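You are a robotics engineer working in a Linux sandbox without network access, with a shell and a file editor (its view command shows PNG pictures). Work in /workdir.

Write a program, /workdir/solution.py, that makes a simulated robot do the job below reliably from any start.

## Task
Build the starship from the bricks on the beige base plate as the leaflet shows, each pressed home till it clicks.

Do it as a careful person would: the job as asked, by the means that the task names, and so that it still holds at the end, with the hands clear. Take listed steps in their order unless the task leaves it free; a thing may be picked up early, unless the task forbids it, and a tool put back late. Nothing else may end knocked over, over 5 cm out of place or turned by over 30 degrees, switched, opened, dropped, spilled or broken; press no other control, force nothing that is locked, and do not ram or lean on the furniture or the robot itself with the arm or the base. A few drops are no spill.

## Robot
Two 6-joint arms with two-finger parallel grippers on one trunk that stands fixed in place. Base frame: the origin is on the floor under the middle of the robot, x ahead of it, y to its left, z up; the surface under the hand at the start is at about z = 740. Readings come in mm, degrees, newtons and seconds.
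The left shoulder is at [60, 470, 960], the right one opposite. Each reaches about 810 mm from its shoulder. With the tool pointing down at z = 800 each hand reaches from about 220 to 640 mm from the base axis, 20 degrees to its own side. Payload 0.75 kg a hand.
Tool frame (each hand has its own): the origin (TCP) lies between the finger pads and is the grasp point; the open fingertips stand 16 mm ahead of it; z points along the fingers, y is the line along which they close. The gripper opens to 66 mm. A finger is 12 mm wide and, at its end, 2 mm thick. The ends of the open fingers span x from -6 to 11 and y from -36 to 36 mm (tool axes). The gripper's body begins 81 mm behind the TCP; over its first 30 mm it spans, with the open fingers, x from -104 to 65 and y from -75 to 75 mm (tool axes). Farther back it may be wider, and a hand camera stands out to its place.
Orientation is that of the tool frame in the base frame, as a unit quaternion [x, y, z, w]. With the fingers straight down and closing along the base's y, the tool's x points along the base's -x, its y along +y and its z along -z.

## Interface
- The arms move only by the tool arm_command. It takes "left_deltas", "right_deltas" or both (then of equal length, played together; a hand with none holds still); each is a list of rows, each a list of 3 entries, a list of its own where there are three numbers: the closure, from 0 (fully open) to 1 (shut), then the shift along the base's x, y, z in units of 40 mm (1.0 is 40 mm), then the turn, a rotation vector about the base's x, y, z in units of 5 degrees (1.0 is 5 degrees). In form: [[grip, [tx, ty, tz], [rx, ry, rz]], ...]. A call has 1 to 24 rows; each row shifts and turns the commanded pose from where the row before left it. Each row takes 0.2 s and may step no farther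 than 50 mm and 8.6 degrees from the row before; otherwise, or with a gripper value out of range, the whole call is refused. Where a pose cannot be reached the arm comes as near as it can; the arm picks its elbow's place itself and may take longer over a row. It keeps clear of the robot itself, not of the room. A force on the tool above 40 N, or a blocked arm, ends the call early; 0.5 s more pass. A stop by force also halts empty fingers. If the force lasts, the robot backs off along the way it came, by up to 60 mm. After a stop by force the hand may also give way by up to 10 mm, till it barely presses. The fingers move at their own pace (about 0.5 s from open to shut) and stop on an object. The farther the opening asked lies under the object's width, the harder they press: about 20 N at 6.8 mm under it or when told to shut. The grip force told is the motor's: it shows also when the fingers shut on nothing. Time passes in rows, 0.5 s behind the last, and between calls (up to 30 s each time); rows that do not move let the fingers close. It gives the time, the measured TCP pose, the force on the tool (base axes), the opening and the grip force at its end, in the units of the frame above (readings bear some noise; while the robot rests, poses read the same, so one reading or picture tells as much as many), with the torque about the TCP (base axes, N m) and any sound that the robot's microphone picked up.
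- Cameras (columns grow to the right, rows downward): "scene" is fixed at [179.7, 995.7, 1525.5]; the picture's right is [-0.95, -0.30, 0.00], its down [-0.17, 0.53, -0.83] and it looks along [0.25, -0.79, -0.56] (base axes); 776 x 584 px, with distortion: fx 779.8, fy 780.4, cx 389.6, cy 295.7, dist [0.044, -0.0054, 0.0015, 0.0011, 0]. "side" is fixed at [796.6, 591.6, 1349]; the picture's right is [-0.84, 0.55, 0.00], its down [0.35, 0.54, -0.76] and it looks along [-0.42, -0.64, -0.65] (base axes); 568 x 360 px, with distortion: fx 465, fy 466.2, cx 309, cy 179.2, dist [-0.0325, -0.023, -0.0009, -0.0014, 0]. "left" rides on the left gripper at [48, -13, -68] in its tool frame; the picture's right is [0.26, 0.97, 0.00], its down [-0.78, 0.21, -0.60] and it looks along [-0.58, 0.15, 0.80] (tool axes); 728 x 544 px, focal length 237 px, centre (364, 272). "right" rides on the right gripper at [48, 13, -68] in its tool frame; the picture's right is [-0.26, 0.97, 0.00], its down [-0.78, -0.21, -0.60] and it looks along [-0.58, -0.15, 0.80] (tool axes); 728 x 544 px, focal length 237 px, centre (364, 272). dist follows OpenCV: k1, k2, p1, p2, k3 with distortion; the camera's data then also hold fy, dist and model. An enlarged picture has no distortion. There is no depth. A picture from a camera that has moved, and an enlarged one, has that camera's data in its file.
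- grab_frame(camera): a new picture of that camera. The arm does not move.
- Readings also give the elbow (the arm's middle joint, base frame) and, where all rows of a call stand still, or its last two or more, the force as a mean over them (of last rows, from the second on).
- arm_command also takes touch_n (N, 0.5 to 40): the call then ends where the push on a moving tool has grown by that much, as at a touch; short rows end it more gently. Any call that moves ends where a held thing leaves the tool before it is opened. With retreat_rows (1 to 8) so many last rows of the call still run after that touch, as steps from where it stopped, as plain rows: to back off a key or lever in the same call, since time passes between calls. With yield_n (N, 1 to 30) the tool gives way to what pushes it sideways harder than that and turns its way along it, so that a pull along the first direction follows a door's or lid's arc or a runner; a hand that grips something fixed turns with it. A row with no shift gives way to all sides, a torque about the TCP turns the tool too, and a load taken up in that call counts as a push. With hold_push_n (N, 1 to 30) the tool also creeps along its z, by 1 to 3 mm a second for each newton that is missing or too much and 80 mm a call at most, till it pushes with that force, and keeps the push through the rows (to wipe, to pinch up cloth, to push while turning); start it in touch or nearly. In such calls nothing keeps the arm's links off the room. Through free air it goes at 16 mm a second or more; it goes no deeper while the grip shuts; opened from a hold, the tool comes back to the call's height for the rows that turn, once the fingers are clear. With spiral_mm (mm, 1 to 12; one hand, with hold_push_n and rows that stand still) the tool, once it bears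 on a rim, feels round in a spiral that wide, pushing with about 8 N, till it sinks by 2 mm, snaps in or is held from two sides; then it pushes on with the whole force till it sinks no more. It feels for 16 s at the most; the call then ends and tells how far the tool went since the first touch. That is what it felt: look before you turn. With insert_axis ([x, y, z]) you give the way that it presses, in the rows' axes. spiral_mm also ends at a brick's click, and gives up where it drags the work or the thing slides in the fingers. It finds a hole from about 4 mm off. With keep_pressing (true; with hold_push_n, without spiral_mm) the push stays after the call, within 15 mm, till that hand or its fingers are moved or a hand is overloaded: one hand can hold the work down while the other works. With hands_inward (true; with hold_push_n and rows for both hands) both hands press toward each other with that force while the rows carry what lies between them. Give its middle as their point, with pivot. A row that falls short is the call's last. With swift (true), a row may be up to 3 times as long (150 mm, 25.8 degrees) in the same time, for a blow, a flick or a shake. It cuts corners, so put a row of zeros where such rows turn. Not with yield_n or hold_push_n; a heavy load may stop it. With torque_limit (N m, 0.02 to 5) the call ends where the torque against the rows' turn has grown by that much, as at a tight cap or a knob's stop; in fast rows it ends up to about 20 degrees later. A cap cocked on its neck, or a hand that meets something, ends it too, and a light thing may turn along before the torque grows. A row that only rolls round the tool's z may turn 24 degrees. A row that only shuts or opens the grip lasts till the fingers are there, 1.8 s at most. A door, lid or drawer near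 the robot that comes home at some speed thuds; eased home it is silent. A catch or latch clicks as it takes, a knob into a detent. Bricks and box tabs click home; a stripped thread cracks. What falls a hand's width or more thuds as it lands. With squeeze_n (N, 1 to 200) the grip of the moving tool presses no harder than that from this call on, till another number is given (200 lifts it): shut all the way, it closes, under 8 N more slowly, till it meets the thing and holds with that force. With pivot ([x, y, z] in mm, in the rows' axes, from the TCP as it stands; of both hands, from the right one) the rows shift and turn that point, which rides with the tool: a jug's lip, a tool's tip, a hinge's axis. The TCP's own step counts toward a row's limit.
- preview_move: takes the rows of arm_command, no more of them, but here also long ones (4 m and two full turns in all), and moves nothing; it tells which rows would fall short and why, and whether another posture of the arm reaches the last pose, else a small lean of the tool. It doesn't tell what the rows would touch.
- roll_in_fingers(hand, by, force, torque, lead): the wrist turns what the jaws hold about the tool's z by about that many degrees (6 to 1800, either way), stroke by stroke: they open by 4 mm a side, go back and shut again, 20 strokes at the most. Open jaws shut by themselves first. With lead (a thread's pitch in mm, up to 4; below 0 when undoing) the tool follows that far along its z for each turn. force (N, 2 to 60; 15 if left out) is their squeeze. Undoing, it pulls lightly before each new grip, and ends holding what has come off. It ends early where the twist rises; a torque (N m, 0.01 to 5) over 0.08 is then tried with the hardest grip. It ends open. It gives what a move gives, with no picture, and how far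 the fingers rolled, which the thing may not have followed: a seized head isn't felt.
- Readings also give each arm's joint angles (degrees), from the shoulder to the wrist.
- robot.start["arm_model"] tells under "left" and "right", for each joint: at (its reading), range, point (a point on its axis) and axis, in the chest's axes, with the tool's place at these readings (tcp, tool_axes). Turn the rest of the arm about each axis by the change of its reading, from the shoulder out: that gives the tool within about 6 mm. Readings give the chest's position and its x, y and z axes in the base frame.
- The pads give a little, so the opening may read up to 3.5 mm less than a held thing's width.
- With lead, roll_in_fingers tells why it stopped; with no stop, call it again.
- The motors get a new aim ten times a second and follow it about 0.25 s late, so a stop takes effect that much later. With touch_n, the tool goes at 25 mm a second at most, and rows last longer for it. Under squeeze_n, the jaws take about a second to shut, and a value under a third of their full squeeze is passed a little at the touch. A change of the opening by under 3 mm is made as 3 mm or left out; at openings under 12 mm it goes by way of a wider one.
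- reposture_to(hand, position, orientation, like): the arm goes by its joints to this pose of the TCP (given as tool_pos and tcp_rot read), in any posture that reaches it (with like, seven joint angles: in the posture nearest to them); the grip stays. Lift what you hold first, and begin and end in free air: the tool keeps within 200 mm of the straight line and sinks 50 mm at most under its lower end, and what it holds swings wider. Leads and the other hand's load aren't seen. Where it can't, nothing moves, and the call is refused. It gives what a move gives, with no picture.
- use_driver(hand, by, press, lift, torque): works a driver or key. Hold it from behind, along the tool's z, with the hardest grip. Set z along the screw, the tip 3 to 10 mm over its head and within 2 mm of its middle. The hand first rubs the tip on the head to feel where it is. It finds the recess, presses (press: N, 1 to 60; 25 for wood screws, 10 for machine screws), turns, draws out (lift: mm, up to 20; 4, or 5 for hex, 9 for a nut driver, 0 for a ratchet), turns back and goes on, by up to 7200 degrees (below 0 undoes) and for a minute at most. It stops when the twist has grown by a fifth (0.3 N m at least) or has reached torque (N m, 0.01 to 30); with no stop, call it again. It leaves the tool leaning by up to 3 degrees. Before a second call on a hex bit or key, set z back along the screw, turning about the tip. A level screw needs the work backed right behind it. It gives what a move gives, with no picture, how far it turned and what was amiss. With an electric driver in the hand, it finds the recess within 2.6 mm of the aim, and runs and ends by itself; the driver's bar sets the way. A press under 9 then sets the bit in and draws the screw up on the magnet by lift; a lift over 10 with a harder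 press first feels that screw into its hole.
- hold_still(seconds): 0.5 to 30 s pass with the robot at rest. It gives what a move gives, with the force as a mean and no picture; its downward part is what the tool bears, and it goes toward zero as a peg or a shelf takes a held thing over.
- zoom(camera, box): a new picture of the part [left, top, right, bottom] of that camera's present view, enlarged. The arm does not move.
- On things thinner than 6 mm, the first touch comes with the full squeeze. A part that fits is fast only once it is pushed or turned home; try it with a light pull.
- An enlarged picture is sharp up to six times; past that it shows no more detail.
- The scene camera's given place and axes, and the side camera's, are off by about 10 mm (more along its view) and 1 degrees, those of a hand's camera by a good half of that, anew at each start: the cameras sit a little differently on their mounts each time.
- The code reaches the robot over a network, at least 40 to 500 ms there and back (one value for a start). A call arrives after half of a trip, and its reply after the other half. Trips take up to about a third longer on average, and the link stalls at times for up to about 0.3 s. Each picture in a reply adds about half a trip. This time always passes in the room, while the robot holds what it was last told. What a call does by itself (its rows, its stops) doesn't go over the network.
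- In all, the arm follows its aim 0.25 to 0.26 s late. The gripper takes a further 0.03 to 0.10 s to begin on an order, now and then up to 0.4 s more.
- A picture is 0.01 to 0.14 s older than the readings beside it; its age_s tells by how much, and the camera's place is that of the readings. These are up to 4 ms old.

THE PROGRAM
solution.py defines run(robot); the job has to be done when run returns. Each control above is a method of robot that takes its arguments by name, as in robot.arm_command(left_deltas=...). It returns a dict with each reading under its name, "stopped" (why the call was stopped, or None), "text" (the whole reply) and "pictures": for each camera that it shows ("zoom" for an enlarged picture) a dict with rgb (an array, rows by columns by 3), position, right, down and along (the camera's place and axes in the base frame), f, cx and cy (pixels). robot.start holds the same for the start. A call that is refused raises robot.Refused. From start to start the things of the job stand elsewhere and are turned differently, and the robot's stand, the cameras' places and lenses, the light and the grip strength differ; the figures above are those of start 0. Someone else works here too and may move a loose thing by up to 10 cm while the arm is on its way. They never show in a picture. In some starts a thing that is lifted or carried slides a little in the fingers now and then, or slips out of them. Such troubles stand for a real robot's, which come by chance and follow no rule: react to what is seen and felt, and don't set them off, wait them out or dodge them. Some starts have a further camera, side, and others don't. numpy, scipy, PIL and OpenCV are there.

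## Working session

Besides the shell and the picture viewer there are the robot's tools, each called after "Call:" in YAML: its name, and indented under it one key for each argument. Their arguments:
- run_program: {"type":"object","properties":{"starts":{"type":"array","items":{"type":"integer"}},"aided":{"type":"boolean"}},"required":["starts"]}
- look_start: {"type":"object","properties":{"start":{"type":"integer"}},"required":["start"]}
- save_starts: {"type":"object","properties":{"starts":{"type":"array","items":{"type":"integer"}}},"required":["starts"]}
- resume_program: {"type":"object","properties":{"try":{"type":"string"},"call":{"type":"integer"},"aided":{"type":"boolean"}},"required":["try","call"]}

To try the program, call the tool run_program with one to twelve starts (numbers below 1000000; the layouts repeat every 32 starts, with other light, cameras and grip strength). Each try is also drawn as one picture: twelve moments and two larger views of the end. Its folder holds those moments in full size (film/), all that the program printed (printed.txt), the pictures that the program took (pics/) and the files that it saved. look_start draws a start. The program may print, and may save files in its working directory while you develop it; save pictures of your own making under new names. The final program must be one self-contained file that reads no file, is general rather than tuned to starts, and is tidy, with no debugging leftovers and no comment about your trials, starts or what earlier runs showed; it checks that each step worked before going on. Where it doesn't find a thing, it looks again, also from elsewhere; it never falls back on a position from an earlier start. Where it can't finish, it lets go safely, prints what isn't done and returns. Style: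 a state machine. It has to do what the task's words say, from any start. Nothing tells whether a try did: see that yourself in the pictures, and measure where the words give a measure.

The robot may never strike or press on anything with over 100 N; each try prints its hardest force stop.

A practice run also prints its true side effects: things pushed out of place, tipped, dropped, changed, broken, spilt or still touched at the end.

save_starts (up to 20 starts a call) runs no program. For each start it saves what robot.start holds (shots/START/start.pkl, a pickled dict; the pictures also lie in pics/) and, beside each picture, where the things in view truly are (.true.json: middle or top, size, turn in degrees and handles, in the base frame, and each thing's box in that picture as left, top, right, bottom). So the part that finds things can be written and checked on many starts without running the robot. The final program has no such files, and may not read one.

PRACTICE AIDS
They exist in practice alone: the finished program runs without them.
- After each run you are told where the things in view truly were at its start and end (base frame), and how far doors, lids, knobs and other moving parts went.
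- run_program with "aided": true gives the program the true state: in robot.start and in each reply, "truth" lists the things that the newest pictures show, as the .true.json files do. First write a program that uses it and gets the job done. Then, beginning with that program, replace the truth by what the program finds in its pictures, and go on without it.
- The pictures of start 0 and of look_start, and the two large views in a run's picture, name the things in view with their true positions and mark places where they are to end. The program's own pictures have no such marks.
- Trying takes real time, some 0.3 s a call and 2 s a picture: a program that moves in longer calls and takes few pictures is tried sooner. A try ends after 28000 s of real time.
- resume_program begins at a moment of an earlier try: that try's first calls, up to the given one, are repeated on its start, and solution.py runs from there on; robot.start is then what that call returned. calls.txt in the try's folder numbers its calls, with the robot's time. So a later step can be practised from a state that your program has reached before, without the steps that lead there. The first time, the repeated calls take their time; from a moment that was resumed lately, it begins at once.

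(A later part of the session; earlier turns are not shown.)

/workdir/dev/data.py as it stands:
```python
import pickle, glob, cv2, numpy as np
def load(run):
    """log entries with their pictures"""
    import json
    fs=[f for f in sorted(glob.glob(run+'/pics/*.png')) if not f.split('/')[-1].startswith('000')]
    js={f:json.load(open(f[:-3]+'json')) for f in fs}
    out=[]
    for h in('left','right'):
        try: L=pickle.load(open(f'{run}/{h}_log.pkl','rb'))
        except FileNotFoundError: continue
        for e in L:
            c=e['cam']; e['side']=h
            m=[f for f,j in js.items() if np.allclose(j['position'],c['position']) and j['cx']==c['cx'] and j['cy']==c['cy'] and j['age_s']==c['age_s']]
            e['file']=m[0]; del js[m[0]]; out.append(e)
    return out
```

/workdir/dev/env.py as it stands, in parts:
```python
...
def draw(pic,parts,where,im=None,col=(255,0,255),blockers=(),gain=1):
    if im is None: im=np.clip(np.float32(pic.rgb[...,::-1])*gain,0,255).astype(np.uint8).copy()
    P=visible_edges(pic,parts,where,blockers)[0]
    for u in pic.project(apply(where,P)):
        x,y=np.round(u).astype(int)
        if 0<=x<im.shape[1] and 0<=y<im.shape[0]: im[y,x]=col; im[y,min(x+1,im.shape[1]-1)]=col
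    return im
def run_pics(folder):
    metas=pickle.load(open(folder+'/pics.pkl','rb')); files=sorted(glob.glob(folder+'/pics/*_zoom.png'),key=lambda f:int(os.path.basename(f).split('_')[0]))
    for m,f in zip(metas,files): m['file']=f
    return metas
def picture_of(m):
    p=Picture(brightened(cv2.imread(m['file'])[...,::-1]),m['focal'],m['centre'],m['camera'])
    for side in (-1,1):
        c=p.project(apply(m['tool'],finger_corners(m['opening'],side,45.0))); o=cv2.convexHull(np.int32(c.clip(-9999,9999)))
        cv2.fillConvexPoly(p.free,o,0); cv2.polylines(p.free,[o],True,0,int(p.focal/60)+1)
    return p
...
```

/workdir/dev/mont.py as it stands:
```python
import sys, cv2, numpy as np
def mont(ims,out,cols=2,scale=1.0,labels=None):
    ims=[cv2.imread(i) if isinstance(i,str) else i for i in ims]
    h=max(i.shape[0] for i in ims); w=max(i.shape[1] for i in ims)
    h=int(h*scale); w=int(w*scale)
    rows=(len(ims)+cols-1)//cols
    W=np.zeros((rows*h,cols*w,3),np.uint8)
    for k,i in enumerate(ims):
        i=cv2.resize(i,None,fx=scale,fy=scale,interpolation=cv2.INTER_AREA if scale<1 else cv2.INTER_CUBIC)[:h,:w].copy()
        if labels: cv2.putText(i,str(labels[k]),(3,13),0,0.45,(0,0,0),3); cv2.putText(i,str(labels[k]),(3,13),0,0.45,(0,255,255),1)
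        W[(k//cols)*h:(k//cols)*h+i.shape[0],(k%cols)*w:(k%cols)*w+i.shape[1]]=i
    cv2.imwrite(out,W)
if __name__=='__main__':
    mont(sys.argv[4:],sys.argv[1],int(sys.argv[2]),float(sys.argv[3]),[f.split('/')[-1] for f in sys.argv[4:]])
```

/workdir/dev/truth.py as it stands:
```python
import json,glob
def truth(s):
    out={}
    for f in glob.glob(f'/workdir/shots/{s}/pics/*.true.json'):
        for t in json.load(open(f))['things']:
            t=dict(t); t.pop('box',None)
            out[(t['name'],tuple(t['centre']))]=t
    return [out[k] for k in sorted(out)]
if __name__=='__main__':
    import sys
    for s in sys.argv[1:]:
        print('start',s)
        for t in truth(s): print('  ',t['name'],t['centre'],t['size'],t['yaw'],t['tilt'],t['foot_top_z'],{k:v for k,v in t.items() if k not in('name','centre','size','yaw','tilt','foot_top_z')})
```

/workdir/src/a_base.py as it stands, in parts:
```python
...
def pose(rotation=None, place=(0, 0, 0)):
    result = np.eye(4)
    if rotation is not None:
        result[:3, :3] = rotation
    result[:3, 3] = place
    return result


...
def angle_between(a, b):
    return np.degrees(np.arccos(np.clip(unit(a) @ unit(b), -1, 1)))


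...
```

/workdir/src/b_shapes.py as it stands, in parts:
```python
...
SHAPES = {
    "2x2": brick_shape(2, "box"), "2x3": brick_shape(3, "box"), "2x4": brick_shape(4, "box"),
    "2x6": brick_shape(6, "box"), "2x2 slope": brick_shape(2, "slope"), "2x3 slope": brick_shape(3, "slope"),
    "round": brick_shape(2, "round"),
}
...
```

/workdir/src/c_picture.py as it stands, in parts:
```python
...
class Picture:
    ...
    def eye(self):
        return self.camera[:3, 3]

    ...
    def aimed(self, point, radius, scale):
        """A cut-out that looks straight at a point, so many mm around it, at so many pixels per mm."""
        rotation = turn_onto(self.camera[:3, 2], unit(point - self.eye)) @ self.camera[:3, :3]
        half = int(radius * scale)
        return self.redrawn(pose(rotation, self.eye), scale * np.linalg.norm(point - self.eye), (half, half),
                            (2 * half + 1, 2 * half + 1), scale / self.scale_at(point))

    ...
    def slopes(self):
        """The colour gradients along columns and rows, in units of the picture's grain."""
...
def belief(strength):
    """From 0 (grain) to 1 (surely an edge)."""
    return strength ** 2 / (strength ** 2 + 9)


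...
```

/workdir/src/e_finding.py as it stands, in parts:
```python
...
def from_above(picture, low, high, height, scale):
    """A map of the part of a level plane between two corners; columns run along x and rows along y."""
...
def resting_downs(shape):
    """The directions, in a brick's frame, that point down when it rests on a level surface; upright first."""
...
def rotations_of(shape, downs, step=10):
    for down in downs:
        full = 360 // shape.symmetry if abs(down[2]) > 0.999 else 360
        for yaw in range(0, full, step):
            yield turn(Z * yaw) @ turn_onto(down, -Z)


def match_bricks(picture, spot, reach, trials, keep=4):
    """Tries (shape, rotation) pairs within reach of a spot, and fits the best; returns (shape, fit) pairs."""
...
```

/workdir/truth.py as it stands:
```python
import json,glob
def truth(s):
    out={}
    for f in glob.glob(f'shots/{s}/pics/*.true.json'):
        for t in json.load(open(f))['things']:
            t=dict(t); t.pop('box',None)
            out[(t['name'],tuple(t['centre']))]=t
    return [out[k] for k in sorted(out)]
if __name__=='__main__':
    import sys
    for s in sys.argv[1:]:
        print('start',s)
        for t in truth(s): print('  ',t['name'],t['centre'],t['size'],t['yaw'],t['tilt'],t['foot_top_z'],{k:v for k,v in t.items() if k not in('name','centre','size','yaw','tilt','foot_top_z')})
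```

Call:
run_program:
  starts: [1,2,9,11,12,13,17,18,21,26]
  aided: true

```text
start 1: the program ran to its end; ended at 92 s after 95 calls; force stops 0; side effects: none; picture: runs/021_start1/film.png
truly, at the start (base frame, mm): beige base plate middle [451.0, 19.0, 751.0], turned 87.0 degrees; dark grey two-by-four brick middle [294.0, 147.0, 746.0], turned 47.0 degrees; dark grey two-by-four brick middle [422.0, 151.0, 755.0], turned 43.0 degrees; white two-by-three sloped brick middle [599.0, 13.0, 755.0], turned 11.0 degrees; white two-by-four brick middle [374.0, -249.0, 755.0], turned -133.0 degrees; white two-by-four brick middle [347.0, -203.0, 755.0], turned 155.0 degrees; red two-by-two sloped brick middle [429.0, 224.0, 755.0], turned -92.0 degrees; red two-by-two sloped brick middle [540.0, 113.0, 755.0], turned 15.0 degrees; grey two-by-six brick middle [419.0, -173.0, 755.0], turned 82.0 degrees; grey two-by-six brick middle [483.0, 220.0, 755.0], turned 87.0 degrees; black two-by-two brick middle [427.0, 271.0, 755.0], turned -90.0 degrees; white two-by-three brick middle [435.0, -302.0, 746.0], turned -25.0 degrees; white two-by-two sloped brick middle [325.0, 59.0, 748.0], turned 141.0 degrees; black round brick middle [555.0, -119.0, 755.0], turned -3.0 degrees; black round brick middle [459.0, 287.0, 755.0], turned -159.0 degrees; red two-by-four brick middle [551.0, 154.0, 755.0], turned 15.0 degrees
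truly, at the end (base frame, mm): beige base plate middle [451.0, 19.0, 751.0], turned 87.0 degrees; dark grey two-by-four brick middle [294.0, 147.0, 746.0], turned 47.0 degrees; dark grey two-by-four brick middle [422.0, 151.0, 755.0], turned 43.0 degrees; white two-by-three sloped brick middle [599.0, 13.0, 755.0], turned 11.0 degrees; white two-by-four brick middle [374.0, -249.0, 755.0], turned -133.0 degrees; white two-by-four brick middle [347.0, -203.0, 755.0], turned 155.0 degrees; red two-by-two sloped brick middle [429.0, 224.0, 755.0], turned -92.0 degrees; red two-by-two sloped brick middle [540.0, 113.0, 755.0], turned 15.0 degrees; grey two-by-six brick middle [419.0, -173.0, 755.0], turned 82.0 degrees; grey two-by-six brick middle [483.0, 220.0, 755.0], turned 87.0 degrees; black two-by-two brick middle [427.0, 271.0, 755.0], turned -90.0 degrees; white two-by-three brick middle [435.0, -302.0, 746.0], turned -25.0 degrees; white two-by-two sloped brick middle [325.0, 59.0, 748.0], turned 141.0 degrees; black round brick middle [555.0, -119.0, 755.0], turned -3.0 degrees; black round brick middle [459.0, 287.0, 755.0], turned -159.0 degrees; red two-by-four brick middle [551.0, 154.0, 755.0], turned 15.0 degrees

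start 2: the program ran to its end; ended at 113 s after 101 calls; force stops 0; side effects: none; picture: runs/021_start2/film.png
truly, at the start (base frame, mm): beige base plate middle [504.0, 32.0, 751.0], turned -106.0 degrees; dark grey two-by-four brick middle [665.0, 140.0, 752.0], turned -56.0 degrees; dark grey two-by-four brick middle [636.0, -96.0, 755.0], turned 94.0 degrees; white two-by-three sloped brick middle [533.0, -259.0, 755.0], turned 84.0 degrees; white two-by-four brick middle [404.0, 54.0, 755.0], turned -3.0 degrees; white two-by-four brick middle [466.0, -93.0, 755.0], turned 81.0 degrees; red two-by-two sloped brick middle [494.0, 176.0, 755.0], turned 132.0 degrees; red two-by-two sloped brick middle [604.0, -20.0, 755.0], turned 100.0 degrees; grey two-by-six brick middle [437.0, -384.0, 746.0], turned 174.0 degrees; grey two-by-six brick middle [533.0, 170.0, 755.0], turned 87.0 degrees; black two-by-two brick middle [495.0, 237.0, 755.0], turned 155.0 degrees; white two-by-three brick middle [586.0, -253.0, 755.0], turned 160.0 degrees; white two-by-two sloped brick middle [562.0, 299.0, 755.0], turned 98.0 degrees; black round brick middle [598.0, -87.0, 755.0], turned -118.0 degrees; black round brick middle [530.0, 238.0, 755.0], turned 95.0 degrees; red two-by-four brick middle [345.0, 219.0, 746.0], turned 143.0 degrees
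truly, at the end (base frame, mm): beige base plate middle [504.0, 32.0, 751.0], turned -106.0 degrees; dark grey two-by-four brick middle [665.0, 140.0, 752.0], turned -56.0 degrees; dark grey two-by-four brick middle [636.0, -96.0, 755.0], turned 94.0 degrees; white two-by-three sloped brick middle [533.0, -259.0, 755.0], turned 84.0 degrees; white two-by-four brick middle [404.0, 54.0, 755.0], turned -3.0 degrees; white two-by-four brick middle [466.0, -93.0, 755.0], turned 81.0 degrees; red two-by-two sloped brick middle [494.0, 176.0, 755.0], turned 132.0 degrees; red two-by-two sloped brick middle [604.0, -20.0, 755.0], turned 100.0 degrees; grey two-by-six brick middle [437.0, -384.0, 746.0], turned 174.0 degrees; grey two-by-six brick middle [533.0, 170.0, 755.0], turned 87.0 degrees; black two-by-two brick middle [495.0, 237.0, 755.0], turned 155.0 degrees; white two-by-three brick middle [586.0, -253.0, 755.0], turned 160.0 degrees; white two-by-two sloped brick middle [562.0, 299.0, 755.0], turned 98.0 degrees; black round brick middle [598.0, -87.0, 755.0], turned -118.0 degrees; black round brick middle [530.0, 238.0, 755.0], turned 95.0 degrees; red two-by-four brick middle [345.0, 219.0, 746.0], turned 143.0 degrees

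start 9: the program ran to its end; ended at 115 s after 97 calls; force stops 0; side effects: none; picture: runs/021_start9/film.png
truly, at the start (base frame, mm): beige base plate middle [471.0, -144.0, 751.0], turned -85.0 degrees; dark grey two-by-four brick middle [557.0, -309.0, 755.0], turned -1.0 degrees; dark grey two-by-four brick middle [375.0, -449.0, 755.0], turned -102.0 degrees; white two-by-three sloped brick middle [287.0, -163.0, 746.0], turned 117.0 degrees; white two-by-four brick middle [603.0, -138.0, 755.0], turned -176.0 degrees; white two-by-four brick middle [422.0, -281.0, 755.0], turned 161.0 degrees; red two-by-two sloped brick middle [444.0, 32.0, 755.0], turned 9.0 degrees; red two-by-two sloped brick middle [338.0, -248.0, 743.0], turned 82.0 degrees; grey two-by-six brick middle [594.0, -72.0, 755.0], turned 136.0 degrees; grey two-by-six brick middle [512.0, 14.0, 755.0], turned 169.0 degrees; black two-by-two brick middle [425.0, 66.0, 755.0], turned -87.0 degrees; white two-by-three brick middle [454.0, -482.0, 746.0], turned -110.0 degrees; white two-by-two sloped brick middle [303.0, -109.0, 746.0], turned -39.0 degrees; black round brick middle [611.0, -176.0, 755.0], turned 112.0 degrees; black round brick middle [482.0, 67.0, 755.0], turned 134.0 degrees; red two-by-four brick middle [351.0, -72.0, 755.0], turned 91.0 degrees
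truly, at the end (base frame, mm): beige base plate middle [471.0, -144.0, 751.0], turned -85.0 degrees; dark grey two-by-four brick middle [557.0, -309.0, 755.0], turned -1.0 degrees; dark grey two-by-four brick middle [375.0, -449.0, 755.0], turned -102.0 degrees; white two-by-three sloped brick middle [287.0, -163.0, 746.0], turned 117.0 degrees; white two-by-four brick middle [603.0, -138.0, 755.0], turned -176.0 degrees; white two-by-four brick middle [422.0, -281.0, 755.0], turned 161.0 degrees; red two-by-two sloped brick middle [444.0, 32.0, 755.0], turned 9.0 degrees; red two-by-two sloped brick middle [338.0, -248.0, 743.0], turned 82.0 degrees; grey two-by-six brick middle [594.0, -72.0, 755.0], turned 136.0 degrees; grey two-by-six brick middle [512.0, 14.0, 755.0], turned 169.0 degrees; black two-by-two brick middle [425.0, 66.0, 755.0], turned -87.0 degrees; white two-by-three brick middle [454.0, -482.0, 746.0], turned -110.0 degrees; white two-by-two sloped brick middle [303.0, -109.0, 746.0], turned -39.0 degrees; black round brick middle [611.0, -176.0, 755.0], turned 112.0 degrees; black round brick middle [482.0, 67.0, 755.0], turned 134.0 degrees; red two-by-four brick middle [351.0, -72.0, 755.0], turned 91.0 degrees

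start 11: the program ran to its end; ended at 120 s after 97 calls; force stops 0; side effects: none; picture: runs/021_start11/film.png
truly, at the start (base frame, mm): beige base plate middle [480.0, -116.0, 751.0], turned -46.0 degrees; dark grey two-by-four brick middle [338.0, -292.0, 746.0], turned -179.0 degrees; dark grey two-by-four brick middle [346.0, -58.0, 746.0], turned 172.0 degrees; white two-by-three sloped brick middle [375.0, -304.0, 752.0], turned 12.0 degrees; white two-by-four brick middle [622.0, -299.0, 755.0], turned -29.0 degrees; white two-by-four brick middle [417.0, -417.0, 752.0], turned -146.0 degrees; red two-by-two sloped brick middle [479.0, 74.0, 755.0], turned -92.0 degrees; red two-by-two sloped brick middle [599.0, -197.0, 755.0], turned 156.0 degrees; grey two-by-six brick middle [625.0, -83.0, 755.0], turned -37.0 degrees; grey two-by-six brick middle [533.0, 70.0, 755.0], turned 87.0 degrees; black two-by-two brick middle [477.0, 121.0, 755.0], turned -90.0 degrees; white two-by-three brick middle [366.0, -110.0, 746.0], turned 150.0 degrees; white two-by-two sloped brick middle [564.0, 17.0, 755.0], turned 43.0 degrees; black round brick middle [349.0, -342.0, 746.0], turned 144.0 degrees; black round brick middle [520.0, 125.0, 755.0], turned -178.0 degrees; red two-by-four brick middle [390.0, 34.0, 755.0], turned 70.0 degrees
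truly, at the end (base frame, mm): beige base plate middle [480.0, -116.0, 751.0], turned -46.0 degrees; dark grey two-by-four brick middle [338.0, -292.0, 746.0], turned -179.0 degrees; dark grey two-by-four brick middle [346.0, -58.0, 746.0], turned 172.0 degrees; white two-by-three sloped brick middle [375.0, -304.0, 752.0], turned 12.0 degrees; white two-by-four brick middle [622.0, -299.0, 755.0], turned -29.0 degrees; white two-by-four brick middle [417.0, -417.0, 752.0], turned -146.0 degrees; red two-by-two sloped brick middle [479.0, 74.0, 755.0], turned -92.0 degrees; red two-by-two sloped brick middle [599.0, -197.0, 755.0], turned 156.0 degrees; grey two-by-six brick middle [625.0, -83.0, 755.0], turned -37.0 degrees; grey two-by-six brick middle [533.0, 70.0, 755.0], turned 87.0 degrees; black two-by-two brick middle [477.0, 121.0, 755.0], turned -90.0 degrees; white two-by-three brick middle [366.0, -110.0, 746.0], turned 150.0 degrees; white two-by-two sloped brick middle [564.0, 17.0, 755.0], turned 43.0 degrees; black round brick middle [349.0, -342.0, 746.0], turned 144.0 degrees; black round brick middle [520.0, 125.0, 755.0], turned -178.0 degrees; red two-by-four brick middle [390.0, 34.0, 755.0], turned 70.0 degrees

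start 12: the program ran to its end; ended at 95 s after 99 calls; force stops 0; side effects: none; picture: runs/021_start12/film.png
truly, at the start (base frame, mm): beige base plate middle [465.0, -85.0, 751.0], turned -88.0 degrees; dark grey two-by-four brick middle [344.0, -347.0, 755.0], turned 79.0 degrees; dark grey two-by-four brick middle [333.0, -401.0, 751.0], turned -114.0 degrees; white two-by-three sloped brick middle [302.0, -292.0, 746.0], turned 145.0 degrees; white two-by-four brick middle [287.0, -25.0, 746.0], turned -10.0 degrees; white two-by-four brick middle [463.0, -460.0, 746.0], turned 119.0 degrees; red two-by-two sloped brick middle [432.0, 79.0, 755.0], turned -92.0 degrees; red two-by-two sloped brick middle [373.0, -423.0, 743.0], turned 146.0 degrees; grey two-by-six brick middle [584.0, -133.0, 755.0], turned 153.0 degrees; grey two-by-six brick middle [494.0, 69.0, 755.0], turned -25.0 degrees; black two-by-two brick middle [441.0, 113.0, 755.0], turned 162.0 degrees; white two-by-three brick middle [590.0, -313.0, 755.0], turned -131.0 degrees; white two-by-two sloped brick middle [440.0, 270.0, 746.0], turned 13.0 degrees; black round brick middle [375.0, -63.0, 755.0], turned 69.0 degrees; black round brick middle [510.0, 111.0, 755.0], turned -100.0 degrees; red two-by-four brick middle [351.0, -8.0, 755.0], turned -165.0 degrees
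truly, at the end (base frame, mm): beige base plate middle [465.0, -85.0, 751.0], turned -88.0 degrees; dark grey two-by-four brick middle [344.0, -347.0, 755.0], turned 79.0 degrees; dark grey two-by-four brick middle [333.0, -401.0, 751.0], turned -114.0 degrees; white two-by-three sloped brick middle [302.0, -292.0, 746.0], turned 145.0 degrees; white two-by-four brick middle [287.0, -25.0, 746.0], turned -10.0 degrees; white two-by-four brick middle [463.0, -460.0, 746.0], turned 119.0 degrees; red two-by-two sloped brick middle [432.0, 79.0, 755.0], turned -92.0 degrees; red two-by-two sloped brick middle [373.0, -423.0, 743.0], turned 146.0 degrees; grey two-by-six brick middle [584.0, -133.0, 755.0], turned 153.0 degrees; grey two-by-six brick middle [494.0, 69.0, 755.0], turned -25.0 degrees; black two-by-two brick middle [441.0, 113.0, 755.0], turned 162.0 degrees; white two-by-three brick middle [590.0, -313.0, 755.0], turned -131.0 degrees; white two-by-two sloped brick middle [440.0, 270.0, 746.0], turned 13.0 degrees; black round brick middle [375.0, -63.0, 755.0], turned 69.0 degrees; black round brick middle [510.0, 111.0, 755.0], turned -100.0 degrees; red two-by-four brick middle [351.0, -8.0, 755.0], turned -165.0 degrees

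start 13: the program ran to its end; ended at 106 s after 97 calls; force stops 0; side effects: none; picture: runs/021_start13/film.png
truly, at the start (base frame, mm): beige base plate middle [467.0, -60.0, 751.0], turned -102.0 degrees; dark grey two-by-four brick middle [340.0, -38.0, 755.0], turned -11.0 degrees; dark grey two-by-four brick middle [636.0, 65.0, 746.0], turned 90.0 degrees; white two-by-three sloped brick middle [287.0, -265.0, 746.0], turned -47.0 degrees; white two-by-four brick middle [530.0, -251.0, 755.0], turned 87.0 degrees; white two-by-four brick middle [585.0, -178.0, 755.0], turned 82.0 degrees; red two-by-two sloped brick middle [429.0, 124.0, 755.0], turned -92.0 degrees; red two-by-two sloped brick middle [281.0, -216.0, 746.0], turned -19.0 degrees; grey two-by-six brick middle [303.0, -119.0, 746.0], turned -85.0 degrees; grey two-by-six brick middle [483.0, 120.0, 755.0], turned 87.0 degrees; black two-by-two brick middle [427.0, 171.0, 755.0], turned -90.0 degrees; white two-by-three brick middle [533.0, -307.0, 755.0], turned -31.0 degrees; white two-by-two sloped brick middle [517.0, 160.0, 755.0], turned -99.0 degrees; black round brick middle [324.0, -386.0, 746.0], turned -85.0 degrees; black round brick middle [480.0, 188.0, 755.0], turned 95.0 degrees; red two-by-four brick middle [554.0, 40.0, 755.0], turned -175.0 degrees
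truly, at the end (base frame, mm): beige base plate middle [467.0, -60.0, 751.0], turned -102.0 degrees; dark grey two-by-four brick middle [340.0, -38.0, 755.0], turned -11.0 degrees; dark grey two-by-four brick middle [636.0, 65.0, 746.0], turned 90.0 degrees; white two-by-three sloped brick middle [287.0, -265.0, 746.0], turned -47.0 degrees; white two-by-four brick middle [530.0, -251.0, 755.0], turned 87.0 degrees; white two-by-four brick middle [585.0, -178.0, 755.0], turned 82.0 degrees; red two-by-two sloped brick middle [429.0, 124.0, 755.0], turned -92.0 degrees; red two-by-two sloped brick middle [281.0, -216.0, 746.0], turned -19.0 degrees; grey two-by-six brick middle [303.0, -119.0, 746.0], turned -85.0 degrees; grey two-by-six brick middle [483.0, 120.0, 755.0], turned 87.0 degrees; black two-by-two brick middle [427.0, 171.0, 755.0], turned -90.0 degrees; white two-by-three brick middle [533.0, -307.0, 755.0], turned -31.0 degrees; white two-by-two sloped brick middle [517.0, 160.0, 755.0], turned -99.0 degrees; black round brick middle [324.0, -386.0, 746.0], turned -85.0 degrees; black round brick middle [480.0, 188.0, 755.0], turned 95.0 degrees; red two-by-four brick middle [554.0, 40.0, 755.0], turned -175.0 degrees

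start 17: the program ran to its end; ended at 115 s after 97 calls; force stops 0; side effects: none; picture: runs/021_start17/film.png
truly, at the start (base frame, mm): beige base plate middle [509.0, -96.0, 751.0], turned -138.0 degrees; dark grey two-by-four brick middle [621.0, -47.0, 755.0], turned 81.0 degrees; dark grey two-by-four brick middle [330.0, -179.0, 746.0], turned -97.0 degrees; white two-by-three sloped brick middle [576.0, -227.0, 755.0], turned -85.0 degrees; white two-by-four brick middle [435.0, -202.0, 755.0], turned 179.0 degrees; white two-by-four brick middle [485.0, -256.0, 755.0], turned 110.0 degrees; red two-by-two sloped brick middle [500.0, 52.0, 755.0], turned -95.0 degrees; red two-by-two sloped brick middle [386.0, -90.0, 746.0], turned 171.0 degrees; grey two-by-six brick middle [480.0, -441.0, 752.0], turned 88.0 degrees; grey two-by-six brick middle [554.0, 46.0, 755.0], turned 85.0 degrees; black two-by-two brick middle [501.0, 100.0, 755.0], turned -93.0 degrees; white two-by-three brick middle [549.0, -421.0, 755.0], turned -70.0 degrees; white two-by-two sloped brick middle [599.0, 71.0, 755.0], turned -152.0 degrees; black round brick middle [627.0, -215.0, 755.0], turned 145.0 degrees; black round brick middle [555.0, 114.0, 755.0], turned 92.0 degrees; red two-by-four brick middle [639.0, 25.0, 755.0], turned 35.0 degrees
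truly, at the end (base frame, mm): beige base plate middle [509.0, -96.0, 751.0], turned -138.0 degrees; dark grey two-by-four brick middle [621.0, -47.0, 755.0], turned 81.0 degrees; dark grey two-by-four brick middle [330.0, -179.0, 746.0], turned -97.0 degrees; white two-by-three sloped brick middle [576.0, -227.0, 755.0], turned -85.0 degrees; white two-by-four brick middle [435.0, -202.0, 755.0], turned 179.0 degrees; white two-by-four brick middle [485.0, -256.0, 755.0], turned 110.0 degrees; red two-by-two sloped brick middle [500.0, 52.0, 755.0], turned -95.0 degrees; red two-by-two sloped brick middle [386.0, -90.0, 746.0], turned 171.0 degrees; grey two-by-six brick middle [480.0, -441.0, 752.0], turned 88.0 degrees; grey two-by-six brick middle [554.0, 46.0, 755.0], turned 85.0 degrees; black two-by-two brick middle [501.0, 100.0, 755.0], turned -93.0 degrees; white two-by-three brick middle [549.0, -421.0, 755.0], turned -70.0 degrees; white two-by-two sloped brick middle [599.0, 71.0, 755.0], turned -152.0 degrees; black round brick middle [627.0, -215.0, 755.0], turned 145.0 degrees; black round brick middle [555.0, 114.0, 755.0], turned 92.0 degrees; red two-by-four brick middle [639.0, 25.0, 755.0], turned 35.0 degrees

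start 18: the program ran to its end; ended at 126 s after 95 calls; force stops 0; side effects: none; picture: runs/021_start18/film.png
truly, at the start (base frame, mm): beige base plate middle [527.0, -29.0, 751.0], turned 88.0 degrees; dark grey two-by-four brick middle [466.0, -376.0, 746.0], turned 93.0 degrees; dark grey two-by-four brick middle [615.0, -138.0, 755.0], turned 23.0 degrees; white two-by-three sloped brick middle [347.0, -91.0, 746.0], turned -81.0 degrees; white two-by-four brick middle [373.0, 27.0, 748.0], turned 80.0 degrees; white two-by-four brick middle [344.0, 18.0, 746.0], turned 145.0 degrees; red two-by-two sloped brick middle [479.0, 174.0, 755.0], turned -92.0 degrees; red two-by-two sloped brick middle [455.0, -301.0, 755.0], turned 127.0 degrees; grey two-by-six brick middle [558.0, -375.0, 746.0], turned 160.0 degrees; grey two-by-six brick middle [521.0, 183.0, 755.0], turned 110.0 degrees; black two-by-two brick middle [484.0, 243.0, 755.0], turned -10.0 degrees; white two-by-three brick middle [375.0, -353.0, 746.0], turned 40.0 degrees; white two-by-two sloped brick middle [414.0, -55.0, 755.0], turned -151.0 degrees; black round brick middle [438.0, -3.0, 755.0], turned -96.0 degrees; black round brick middle [530.0, 238.0, 755.0], turned 95.0 degrees; red two-by-four brick middle [340.0, 208.0, 746.0], turned 111.0 degrees
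truly, at the end (base frame, mm): beige base plate middle [527.0, -29.0, 751.0], turned 88.0 degrees; dark grey two-by-four brick middle [466.0, -376.0, 746.0], turned 93.0 degrees; dark grey two-by-four brick middle [615.0, -138.0, 755.0], turned 23.0 degrees; white two-by-three sloped brick middle [347.0, -91.0, 746.0], turned -81.0 degrees; white two-by-four brick middle [373.0, 27.0, 748.0], turned 80.0 degrees; white two-by-four brick middle [344.0, 18.0, 746.0], turned 145.0 degrees; red two-by-two sloped brick middle [479.0, 174.0, 755.0], turned -92.0 degrees; red two-by-two sloped brick middle [455.0, -301.0, 755.0], turned 127.0 degrees; grey two-by-six brick middle [558.0, -375.0, 746.0], turned 160.0 degrees; grey two-by-six brick middle [521.0, 183.0, 755.0], turned 110.0 degrees; black two-by-two brick middle [484.0, 243.0, 755.0], turned -10.0 degrees; white two-by-three brick middle [375.0, -353.0, 746.0], turned 40.0 degrees; white two-by-two sloped brick middle [414.0, -55.0, 755.0], turned -151.0 degrees; black round brick middle [438.0, -3.0, 755.0], turned -96.0 degrees; black round brick middle [530.0, 238.0, 755.0], turned 95.0 degrees; red two-by-four brick middle [340.0, 208.0, 746.0], turned 111.0 degrees

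start 21: the program crashed; ended at 44 s after 28 calls; force stops 0; side effects: none; picture: runs/021_start21/film.png
truly, at the start (base frame, mm): beige base plate middle [425.0, 204.0, 751.0], turned -157.0 degrees; dark grey two-by-four brick middle [557.0, 284.0, 755.0], turned -81.0 degrees; dark grey two-by-four brick middle [299.0, 177.0, 746.0], turned -32.0 degrees; white two-by-three sloped brick middle [430.0, -78.0, 755.0], turned -156.0 degrees; white two-by-four brick middle [324.0, -220.0, 746.0], turned 101.0 degrees; white two-by-four brick middle [436.0, -1.0, 755.0], turned 69.0 degrees; red two-by-two sloped brick middle [420.0, 329.0, 755.0], turned 17.0 degrees; red two-by-two sloped brick middle [355.0, 94.0, 755.0], turned -30.0 degrees; grey two-by-six brick middle [600.0, 181.0, 755.0], turned -1.0 degrees; grey two-by-six brick middle [483.0, 320.0, 755.0], turned 87.0 degrees; black two-by-two brick middle [427.0, 371.0, 755.0], turned -90.0 degrees; white two-by-three brick middle [468.0, -150.0, 755.0], turned 179.0 degrees; white two-by-two sloped brick middle [619.0, 251.0, 746.0], turned -166.0 degrees; black round brick middle [306.0, -75.0, 746.0], turned -151.0 degrees; black round brick middle [480.0, 388.0, 755.0], turned 95.0 degrees; red two-by-four brick middle [502.0, 553.0, 746.0], turned -115.0 degrees
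truly, at the end (base frame, mm): beige base plate middle [425.0, 204.0, 751.0], turned -157.0 degrees; dark grey two-by-four brick middle [557.0, 284.0, 755.0], turned -81.0 degrees; dark grey two-by-four brick middle [299.0, 177.0, 746.0], turned -32.0 degrees; white two-by-three sloped brick middle [430.0, -78.0, 755.0], turned -156.0 degrees; white two-by-four brick middle [324.0, -220.0, 746.0], turned 101.0 degrees; white two-by-four brick middle [436.0, -1.0, 755.0], turned 69.0 degrees; red two-by-two sloped brick middle [420.0, 329.0, 755.0], turned 17.0 degrees; red two-by-two sloped brick middle [355.0, 94.0, 755.0], turned -30.0 degrees; grey two-by-six brick middle [600.0, 181.0, 755.0], turned -1.0 degrees; grey two-by-six brick middle [483.0, 320.0, 755.0], turned 87.0 degrees; black two-by-two brick middle [427.0, 371.0, 755.0], turned -90.0 degrees; white two-by-three brick middle [468.0, -150.0, 755.0], turned 179.0 degrees; white two-by-two sloped brick middle [619.0, 251.0, 746.0], turned -166.0 degrees; black round brick middle [306.0, -75.0, 746.0], turned -151.0 degrees; black round brick middle [480.0, 388.0, 755.0], turned 95.0 degrees; red two-by-four brick middle [502.0, 553.0, 746.0], turned -115.0 degrees
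Traceback (most recent call last):
  File "solution.py", line 1062, in run
    try: experiment(robot)
         ~~~~~~~~~~^^^^^^^
  File "solution.py", line 1075, in experiment
    arms, plate = calibrate(robot)
                  ~~~~~~~~~^^^^^^^
  File "solution.py", line 983, in calibrate
    log('spot', g[:3, 3], heading_of(g[:3, 0]))
                ~^^^^^^^
TypeError: 'NoneType' object is not subscriptable

start 26: the program ran to its end; ended at 129 s after 99 calls; force stops 0; side effects: none; picture: runs/021_start26/film.png
truly, at the start (base frame, mm): beige base plate middle [447.0, 68.0, 751.0], turned 176.0 degrees; dark grey two-by-four brick middle [404.0, -99.0, 755.0], turned 45.0 degrees; dark grey two-by-four brick middle [605.0, 42.0, 755.0], turned -177.0 degrees; white two-by-three sloped brick middle [305.0, -182.0, 746.0], turned 47.0 degrees; white two-by-four brick middle [566.0, -123.0, 755.0], turned -2.0 degrees; white two-by-four brick middle [538.0, -279.0, 752.0], turned -99.0 degrees; red two-by-two sloped brick middle [441.0, 214.0, 755.0], turned -94.0 degrees; red two-by-two sloped brick middle [298.0, -14.0, 746.0], turned -2.0 degrees; grey two-by-six brick middle [388.0, -274.0, 753.0], turned -146.0 degrees; grey two-by-six brick middle [495.0, 209.0, 755.0], turned 86.0 degrees; black two-by-two brick middle [461.0, 280.0, 755.0], turned -118.0 degrees; white two-by-three brick middle [297.0, -128.0, 746.0], turned 0.0 degrees; white two-by-two sloped brick middle [634.0, 256.0, 748.0], turned -53.0 degrees; black round brick middle [305.0, 149.0, 746.0], turned -13.0 degrees; black round brick middle [494.0, 277.0, 755.0], turned 93.0 degrees; red two-by-four brick middle [544.0, 249.0, 755.0], turned 157.0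 degrees
truly, at the end (base frame, mm): beige base plate middle [447.0, 68.0, 751.0], turned 176.0 degrees; dark grey two-by-four brick middle [404.0, -99.0, 755.0], turned 45.0 degrees; dark grey two-by-four brick middle [605.0, 42.0, 755.0], turned -177.0 degrees; white two-by-three sloped brick middle [305.0, -182.0, 746.0], turned 47.0 degrees; white two-by-four brick middle [566.0, -123.0, 755.0], turned -2.0 degrees; white two-by-four brick middle [538.0, -279.0, 752.0], turned -99.0 degrees; red two-by-two sloped brick middle [441.0, 214.0, 755.0], turned -94.0 degrees; red two-by-two sloped brick middle [298.0, -14.0, 746.0], turned -2.0 degrees; grey two-by-six brick middle [388.0, -274.0, 753.0], turned -146.0 degrees; grey two-by-six brick middle [495.0, 209.0, 755.0], turned 86.0 degrees; black two-by-two brick middle [461.0, 280.0, 755.0], turned -118.0 degrees; white two-by-three brick middle [297.0, -128.0, 746.0], turned 0.0 degrees; white two-by-two sloped brick middle [634.0, 256.0, 748.0], turned -53.0 degrees; black round brick middle [305.0, 149.0, 746.0], turned -13.0 degrees; black round brick middle [494.0, 277.0, 755.0], turned 93.0 degrees; red two-by-four brick middle [544.0, 249.0, 755.0], turned 157.0 degrees
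```

```bash
cd /workdir; grep -h -E "cell|plate|bad" runs/021_start2/log.txt runs/021_start17/log.txt | cut -c1-150; grep -h -E "finger|bad" runs/021_*/log.txt | cut -c1-80 | awk '{printf "%s ", $4}'; cd dev; sed -i 's/    p=Picture(brightened(cv2.imread(m\[.file.\]).*/&\n    return p.without([apply(m["tool"],finger_corners(m["opening"],k,65.0)) for k in (-1,1)],0.5)/' env.py; cat > s2.py <<'E'
from env import *
LOW,HIGH=np.array([200,-640]),np.array([780,640])
def maps(pics,scale=1.5):
    size=tuple(int(n) for n in (HIGH-LOW)[::-1]*scale)
    rgb=np.zeros((*size,3),np.float32); best=np.zeros(size,np.float32); corner=np.zeros(size,np.float32); dens=corner.copy()
    for p in pics:
        f=from_above(p,LOW,HIGH,750,scale)
        gx,gy=f.slopes(); xx,xy,yy=(gx*gx).sum(2),(gx*gy).sum(2),(gy*gy).sum(2)
        inner=cv2.distanceTransform(f.free,cv2.DIST_L2,3)
        w=(inner>3)*belief(np.sqrt(np.maximum(xx+yy-6,0))/1.5)/np.maximum(xx+yy,1e-6)
        xx,xy,yy=(cv2.GaussianBlur(np.float32(v*w),(0,0),5*scale) for v in (xx,xy,yy))
        c=(xx+yy)/2-np.sqrt(((xx-yy)/2)**2+xy**2)
        new=inner>best; best[new]=inner[new]; rgb[new]=f.rgb[new]; corner[new]=c[new]; dens[new]=(xx+yy)[new]
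    return rgb,corner,dens
if __name__=='__main__':
    ims=[]
    for s in (2,9,13,18):
        M=run_pics(f'/workdir/runs/021_start{s}'); t=time.time()
        rgb,c,d=maps([picture_of(m) for m in M if m['tag']=='cell']); print(time.time()-t)
        ims+=[np.uint8(rgb[...,::-1].clip(0,255)),cv2.applyColorMap(np.uint8((c*1500).clip(0,255)),cv2.COLORMAP_JET)]
    mont(ims,'/tmp/v.png',8,0.29)
E
python3 s2.py
```

```text
[44] plate [516.61  33.48 752.2 ] 74.15611636445838 [504.0, 32.0, 751.0] 74.0
[47] cell [360. 450. 745.] [  2.   -11.12 115.25   0.07  78.42   0.03] 1.7012590314668332 60.8
[50] cell [590. 450. 745.] [ 1.21 35.94 49.38 -0.   97.48  0.14] 1.6919536820747405 64.5
[53] cell [590. 150. 745.] [33.5  34.8  53.44 -3.78 83.28 17.89] 1.5571343264510473 67.5
[56] cell [360. 150. 745.] [46.13 13.65 84.31  0.2  84.19 22.86] 1.7292312133878132 70.5
[76] cell [ 360. -450.  745.] [ -0.56 -11.27 114.54   2.58  79.84  -7.45] 1.6832211872930771 88.4
[79] cell [ 590. -450.  745.] [-0.76 35.96 48.52  2.61 98.81 -6.9 ] 1.673523428551579 92.1
[82] cell [ 590. -150.  745.] [31.36 34.1  53.86 -0.8  83.76 10.89] 1.5724946626314442 95.2
[85] cell [ 360. -150.  745.] [44.01 12.98 84.27  2.56 85.43 15.75] 1.7293840904055495 98.2
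[44] plate [512.84 -93.45 752.2 ] 42.26054880412993 [509.0, -96.0, 751.0] 42.0
[47] cell [360. 450. 745.] [  1.41 -10.51 114.5    0.07  75.35  -6.44] 1.6757026141172762 63.5
[50] cell [590. 450. 745.] [ 0.9  36.53 48.47 -0.08 94.38 -6.35] 1.6789747292963437 67.4
[53] cell [590. 150. 745.] [33.11 35.54 52.31 -3.55 80.4  11.59] 1.574169816817 70.6
[56] cell [360. 150. 745.] [45.74 14.13 83.97  0.15 81.17 16.16] 1.710292645835237 73.9
[70] cell [ 360. -450.  745.] [  1.67 -14.37 116.51   0.39  77.92  -6.59] 1.7318409608491263 87.0
[73] cell [ 590. -450.  745.] [ 0.77 31.82 54.4   0.53 94.12 -6.99] 1.719368972434237 90.8
[76] cell [ 590. -150.  745.] [32.62 37.62 46.01 -2.04 88.24 10.16] 1.5876836662543208 94.0
[79] cell [ 360. -150.  745.] [46.43 10.76 86.55  0.55 82.64 16.49] 1.732249581427447 97.3
0.92 0.92 0.95 0.91 0.92 0.95 0.92 0.91 0.97 0.92 0.92 0.93 0.94 0.97 0.88 0.91 0.94 0.93 0.92 0.93 3.2661943435668945
3.233017683029175
3.1752378940582275
3.2900266647338867
```

View /tmp/v.png

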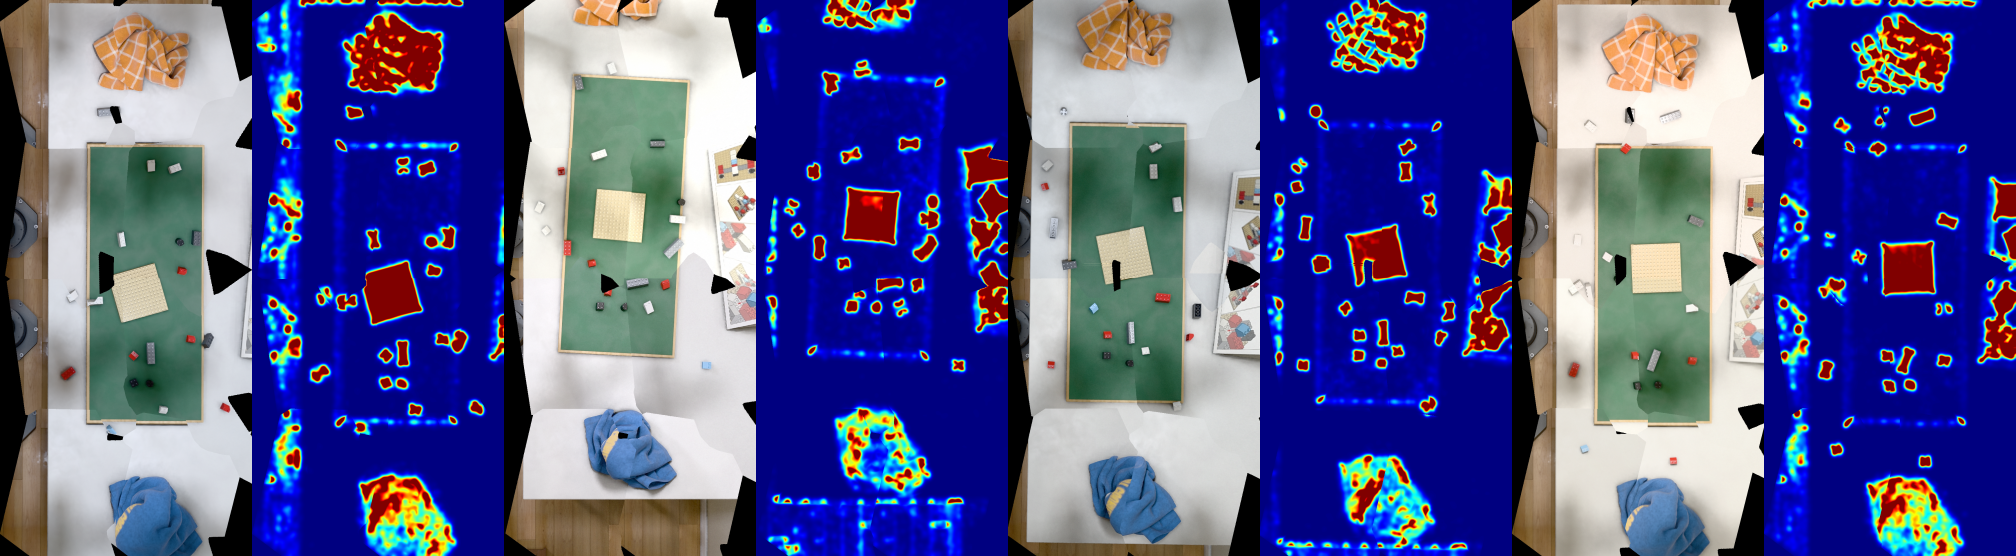

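```bash
cd /workdir/dev; cat > s3.py <<'E'
from env import *
from multiprocessing import Pool
def shape_of(name):
    if 'round' in name: return 'round'
    return '2x%d' % {'two': 2, 'three': 3, 'four': 4, 'six': 6}[name.split('-by-')[1].split()[0]] + (' slope' if 'slope' in name else '')
NAME={id(v):k for k,v in SHAPES.items()}
def job(s):
    M=run_pics(f'/workdir/runs/021_start{s}'); T=truth(s); out=[]; ims=[]
    plate=pickle.load(open(f'/workdir/runs/021_start{s}/plate.pkl','rb')); tp=[t for t in T if 'base' in t['name']][0]
    sh=np.r_[plate[:2,3]-tp['centre'][:2],0]
    for m in M:
        if m['tag']!='spot': continue
        t=min(T,key=lambda t:np.linalg.norm(m['spot']-t['centre'])); p=picture_of(m); t0=time.time()
        r=match_bricks(p,m['spot']+sh,12,[(q,R) for q in SHAPES.values() for R in rotations_of(q,resting_downs(q))])
        q,f=r[0]; other=next(x for x in r if x[0] is not q); tilt=angle_between(f.pose[:3,2],Z)
        ok=NAME[id(q)]==shape_of(t['name']) and abs(tilt-t['tilt'])<8
        line='%d %d %s t%d -> %s t%d sh %.2f %.2f sc %d | %s %d | %s %.1fs'%(s,m['n'],t['name'],t['tilt'],NAME[id(q)],tilt,f.share,f.outline,f.score,NAME[id(other[0])],other[1].score,(f.pose[:3,3]-m['spot']-sh).round(),time.time()-t0)
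        out.append((ok,f.share,f.score-other[1].score,line))
        if not ok or f.share<0.55:
            v=p.aimed(m['spot']+sh,36,4.4); ims.append((draw(v,[(q,np.eye(4))],f.pose),'%d %d'%(s,m['n'])))
    return out,ims
if __name__=='__main__':
    cv2.setNumThreads(1)
    R=Pool(2).map(job,(1,2,9,11,12,13,17,18,26)); out=sum((r[0] for r in R),[]); ims=sum((r[1] for r in R),[])
    for o in out:
        if not o[0] or o[1]<0.55: print('OK ' if o[0] else 'BAD',o[3])
    print(len(out),sum(o[0] for o in out),np.percentile([o[1] for o in out if o[0]],[5,25,50]),np.percentile([o[2] for o in out if o[0]],[5,25,50]))
    mont([i[0] for i in ims],'/tmp/v.png',6,1,[i[1] for i in ims])
E
OMP_NUM_THREADS=1 OPENBLAS_NUM_THREADS=1 python3 s3.py
```

```text
BAD 1 64 white two-by-two sloped brick t90 -> 2x2 slope t80 sh 0.42 0.36 sc 2 | 2x2 2 | [18.  6. -0.] 1.1s
BAD 2 62 dark grey two-by-four brick t26 -> 2x2 t9 sh 0.44 0.35 sc 7 | 2x2 slope 3 | [-3.  7.  1.] 1.0s
BAD 11 93 white two-by-four brick t25 -> 2x3 slope t86 sh 0.49 0.53 sc 7 | 2x3 0 | [-13.   8.  -7.] 1.0s
BAD 12 91 dark grey two-by-four brick t25 -> 2x4 t8 sh 0.63 0.65 sc 58 | 2x3 41 | [-1. -1.  2.] 1.0s
BAD 26 95 grey two-by-six brick t22 -> 2x6 t87 sh 0.48 0.43 sc 31 | 2x4 30 | [-2. -1.  9.] 1.1s
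BAD 26 98 white two-by-four brick t24 -> 2x4 t6 sh 0.65 0.65 sc 68 | 2x3 46 | [-1. -3. -1.] 1.1s
135 129 [0.73 0.79 0.85] [12.26 25.95 34.99]
```

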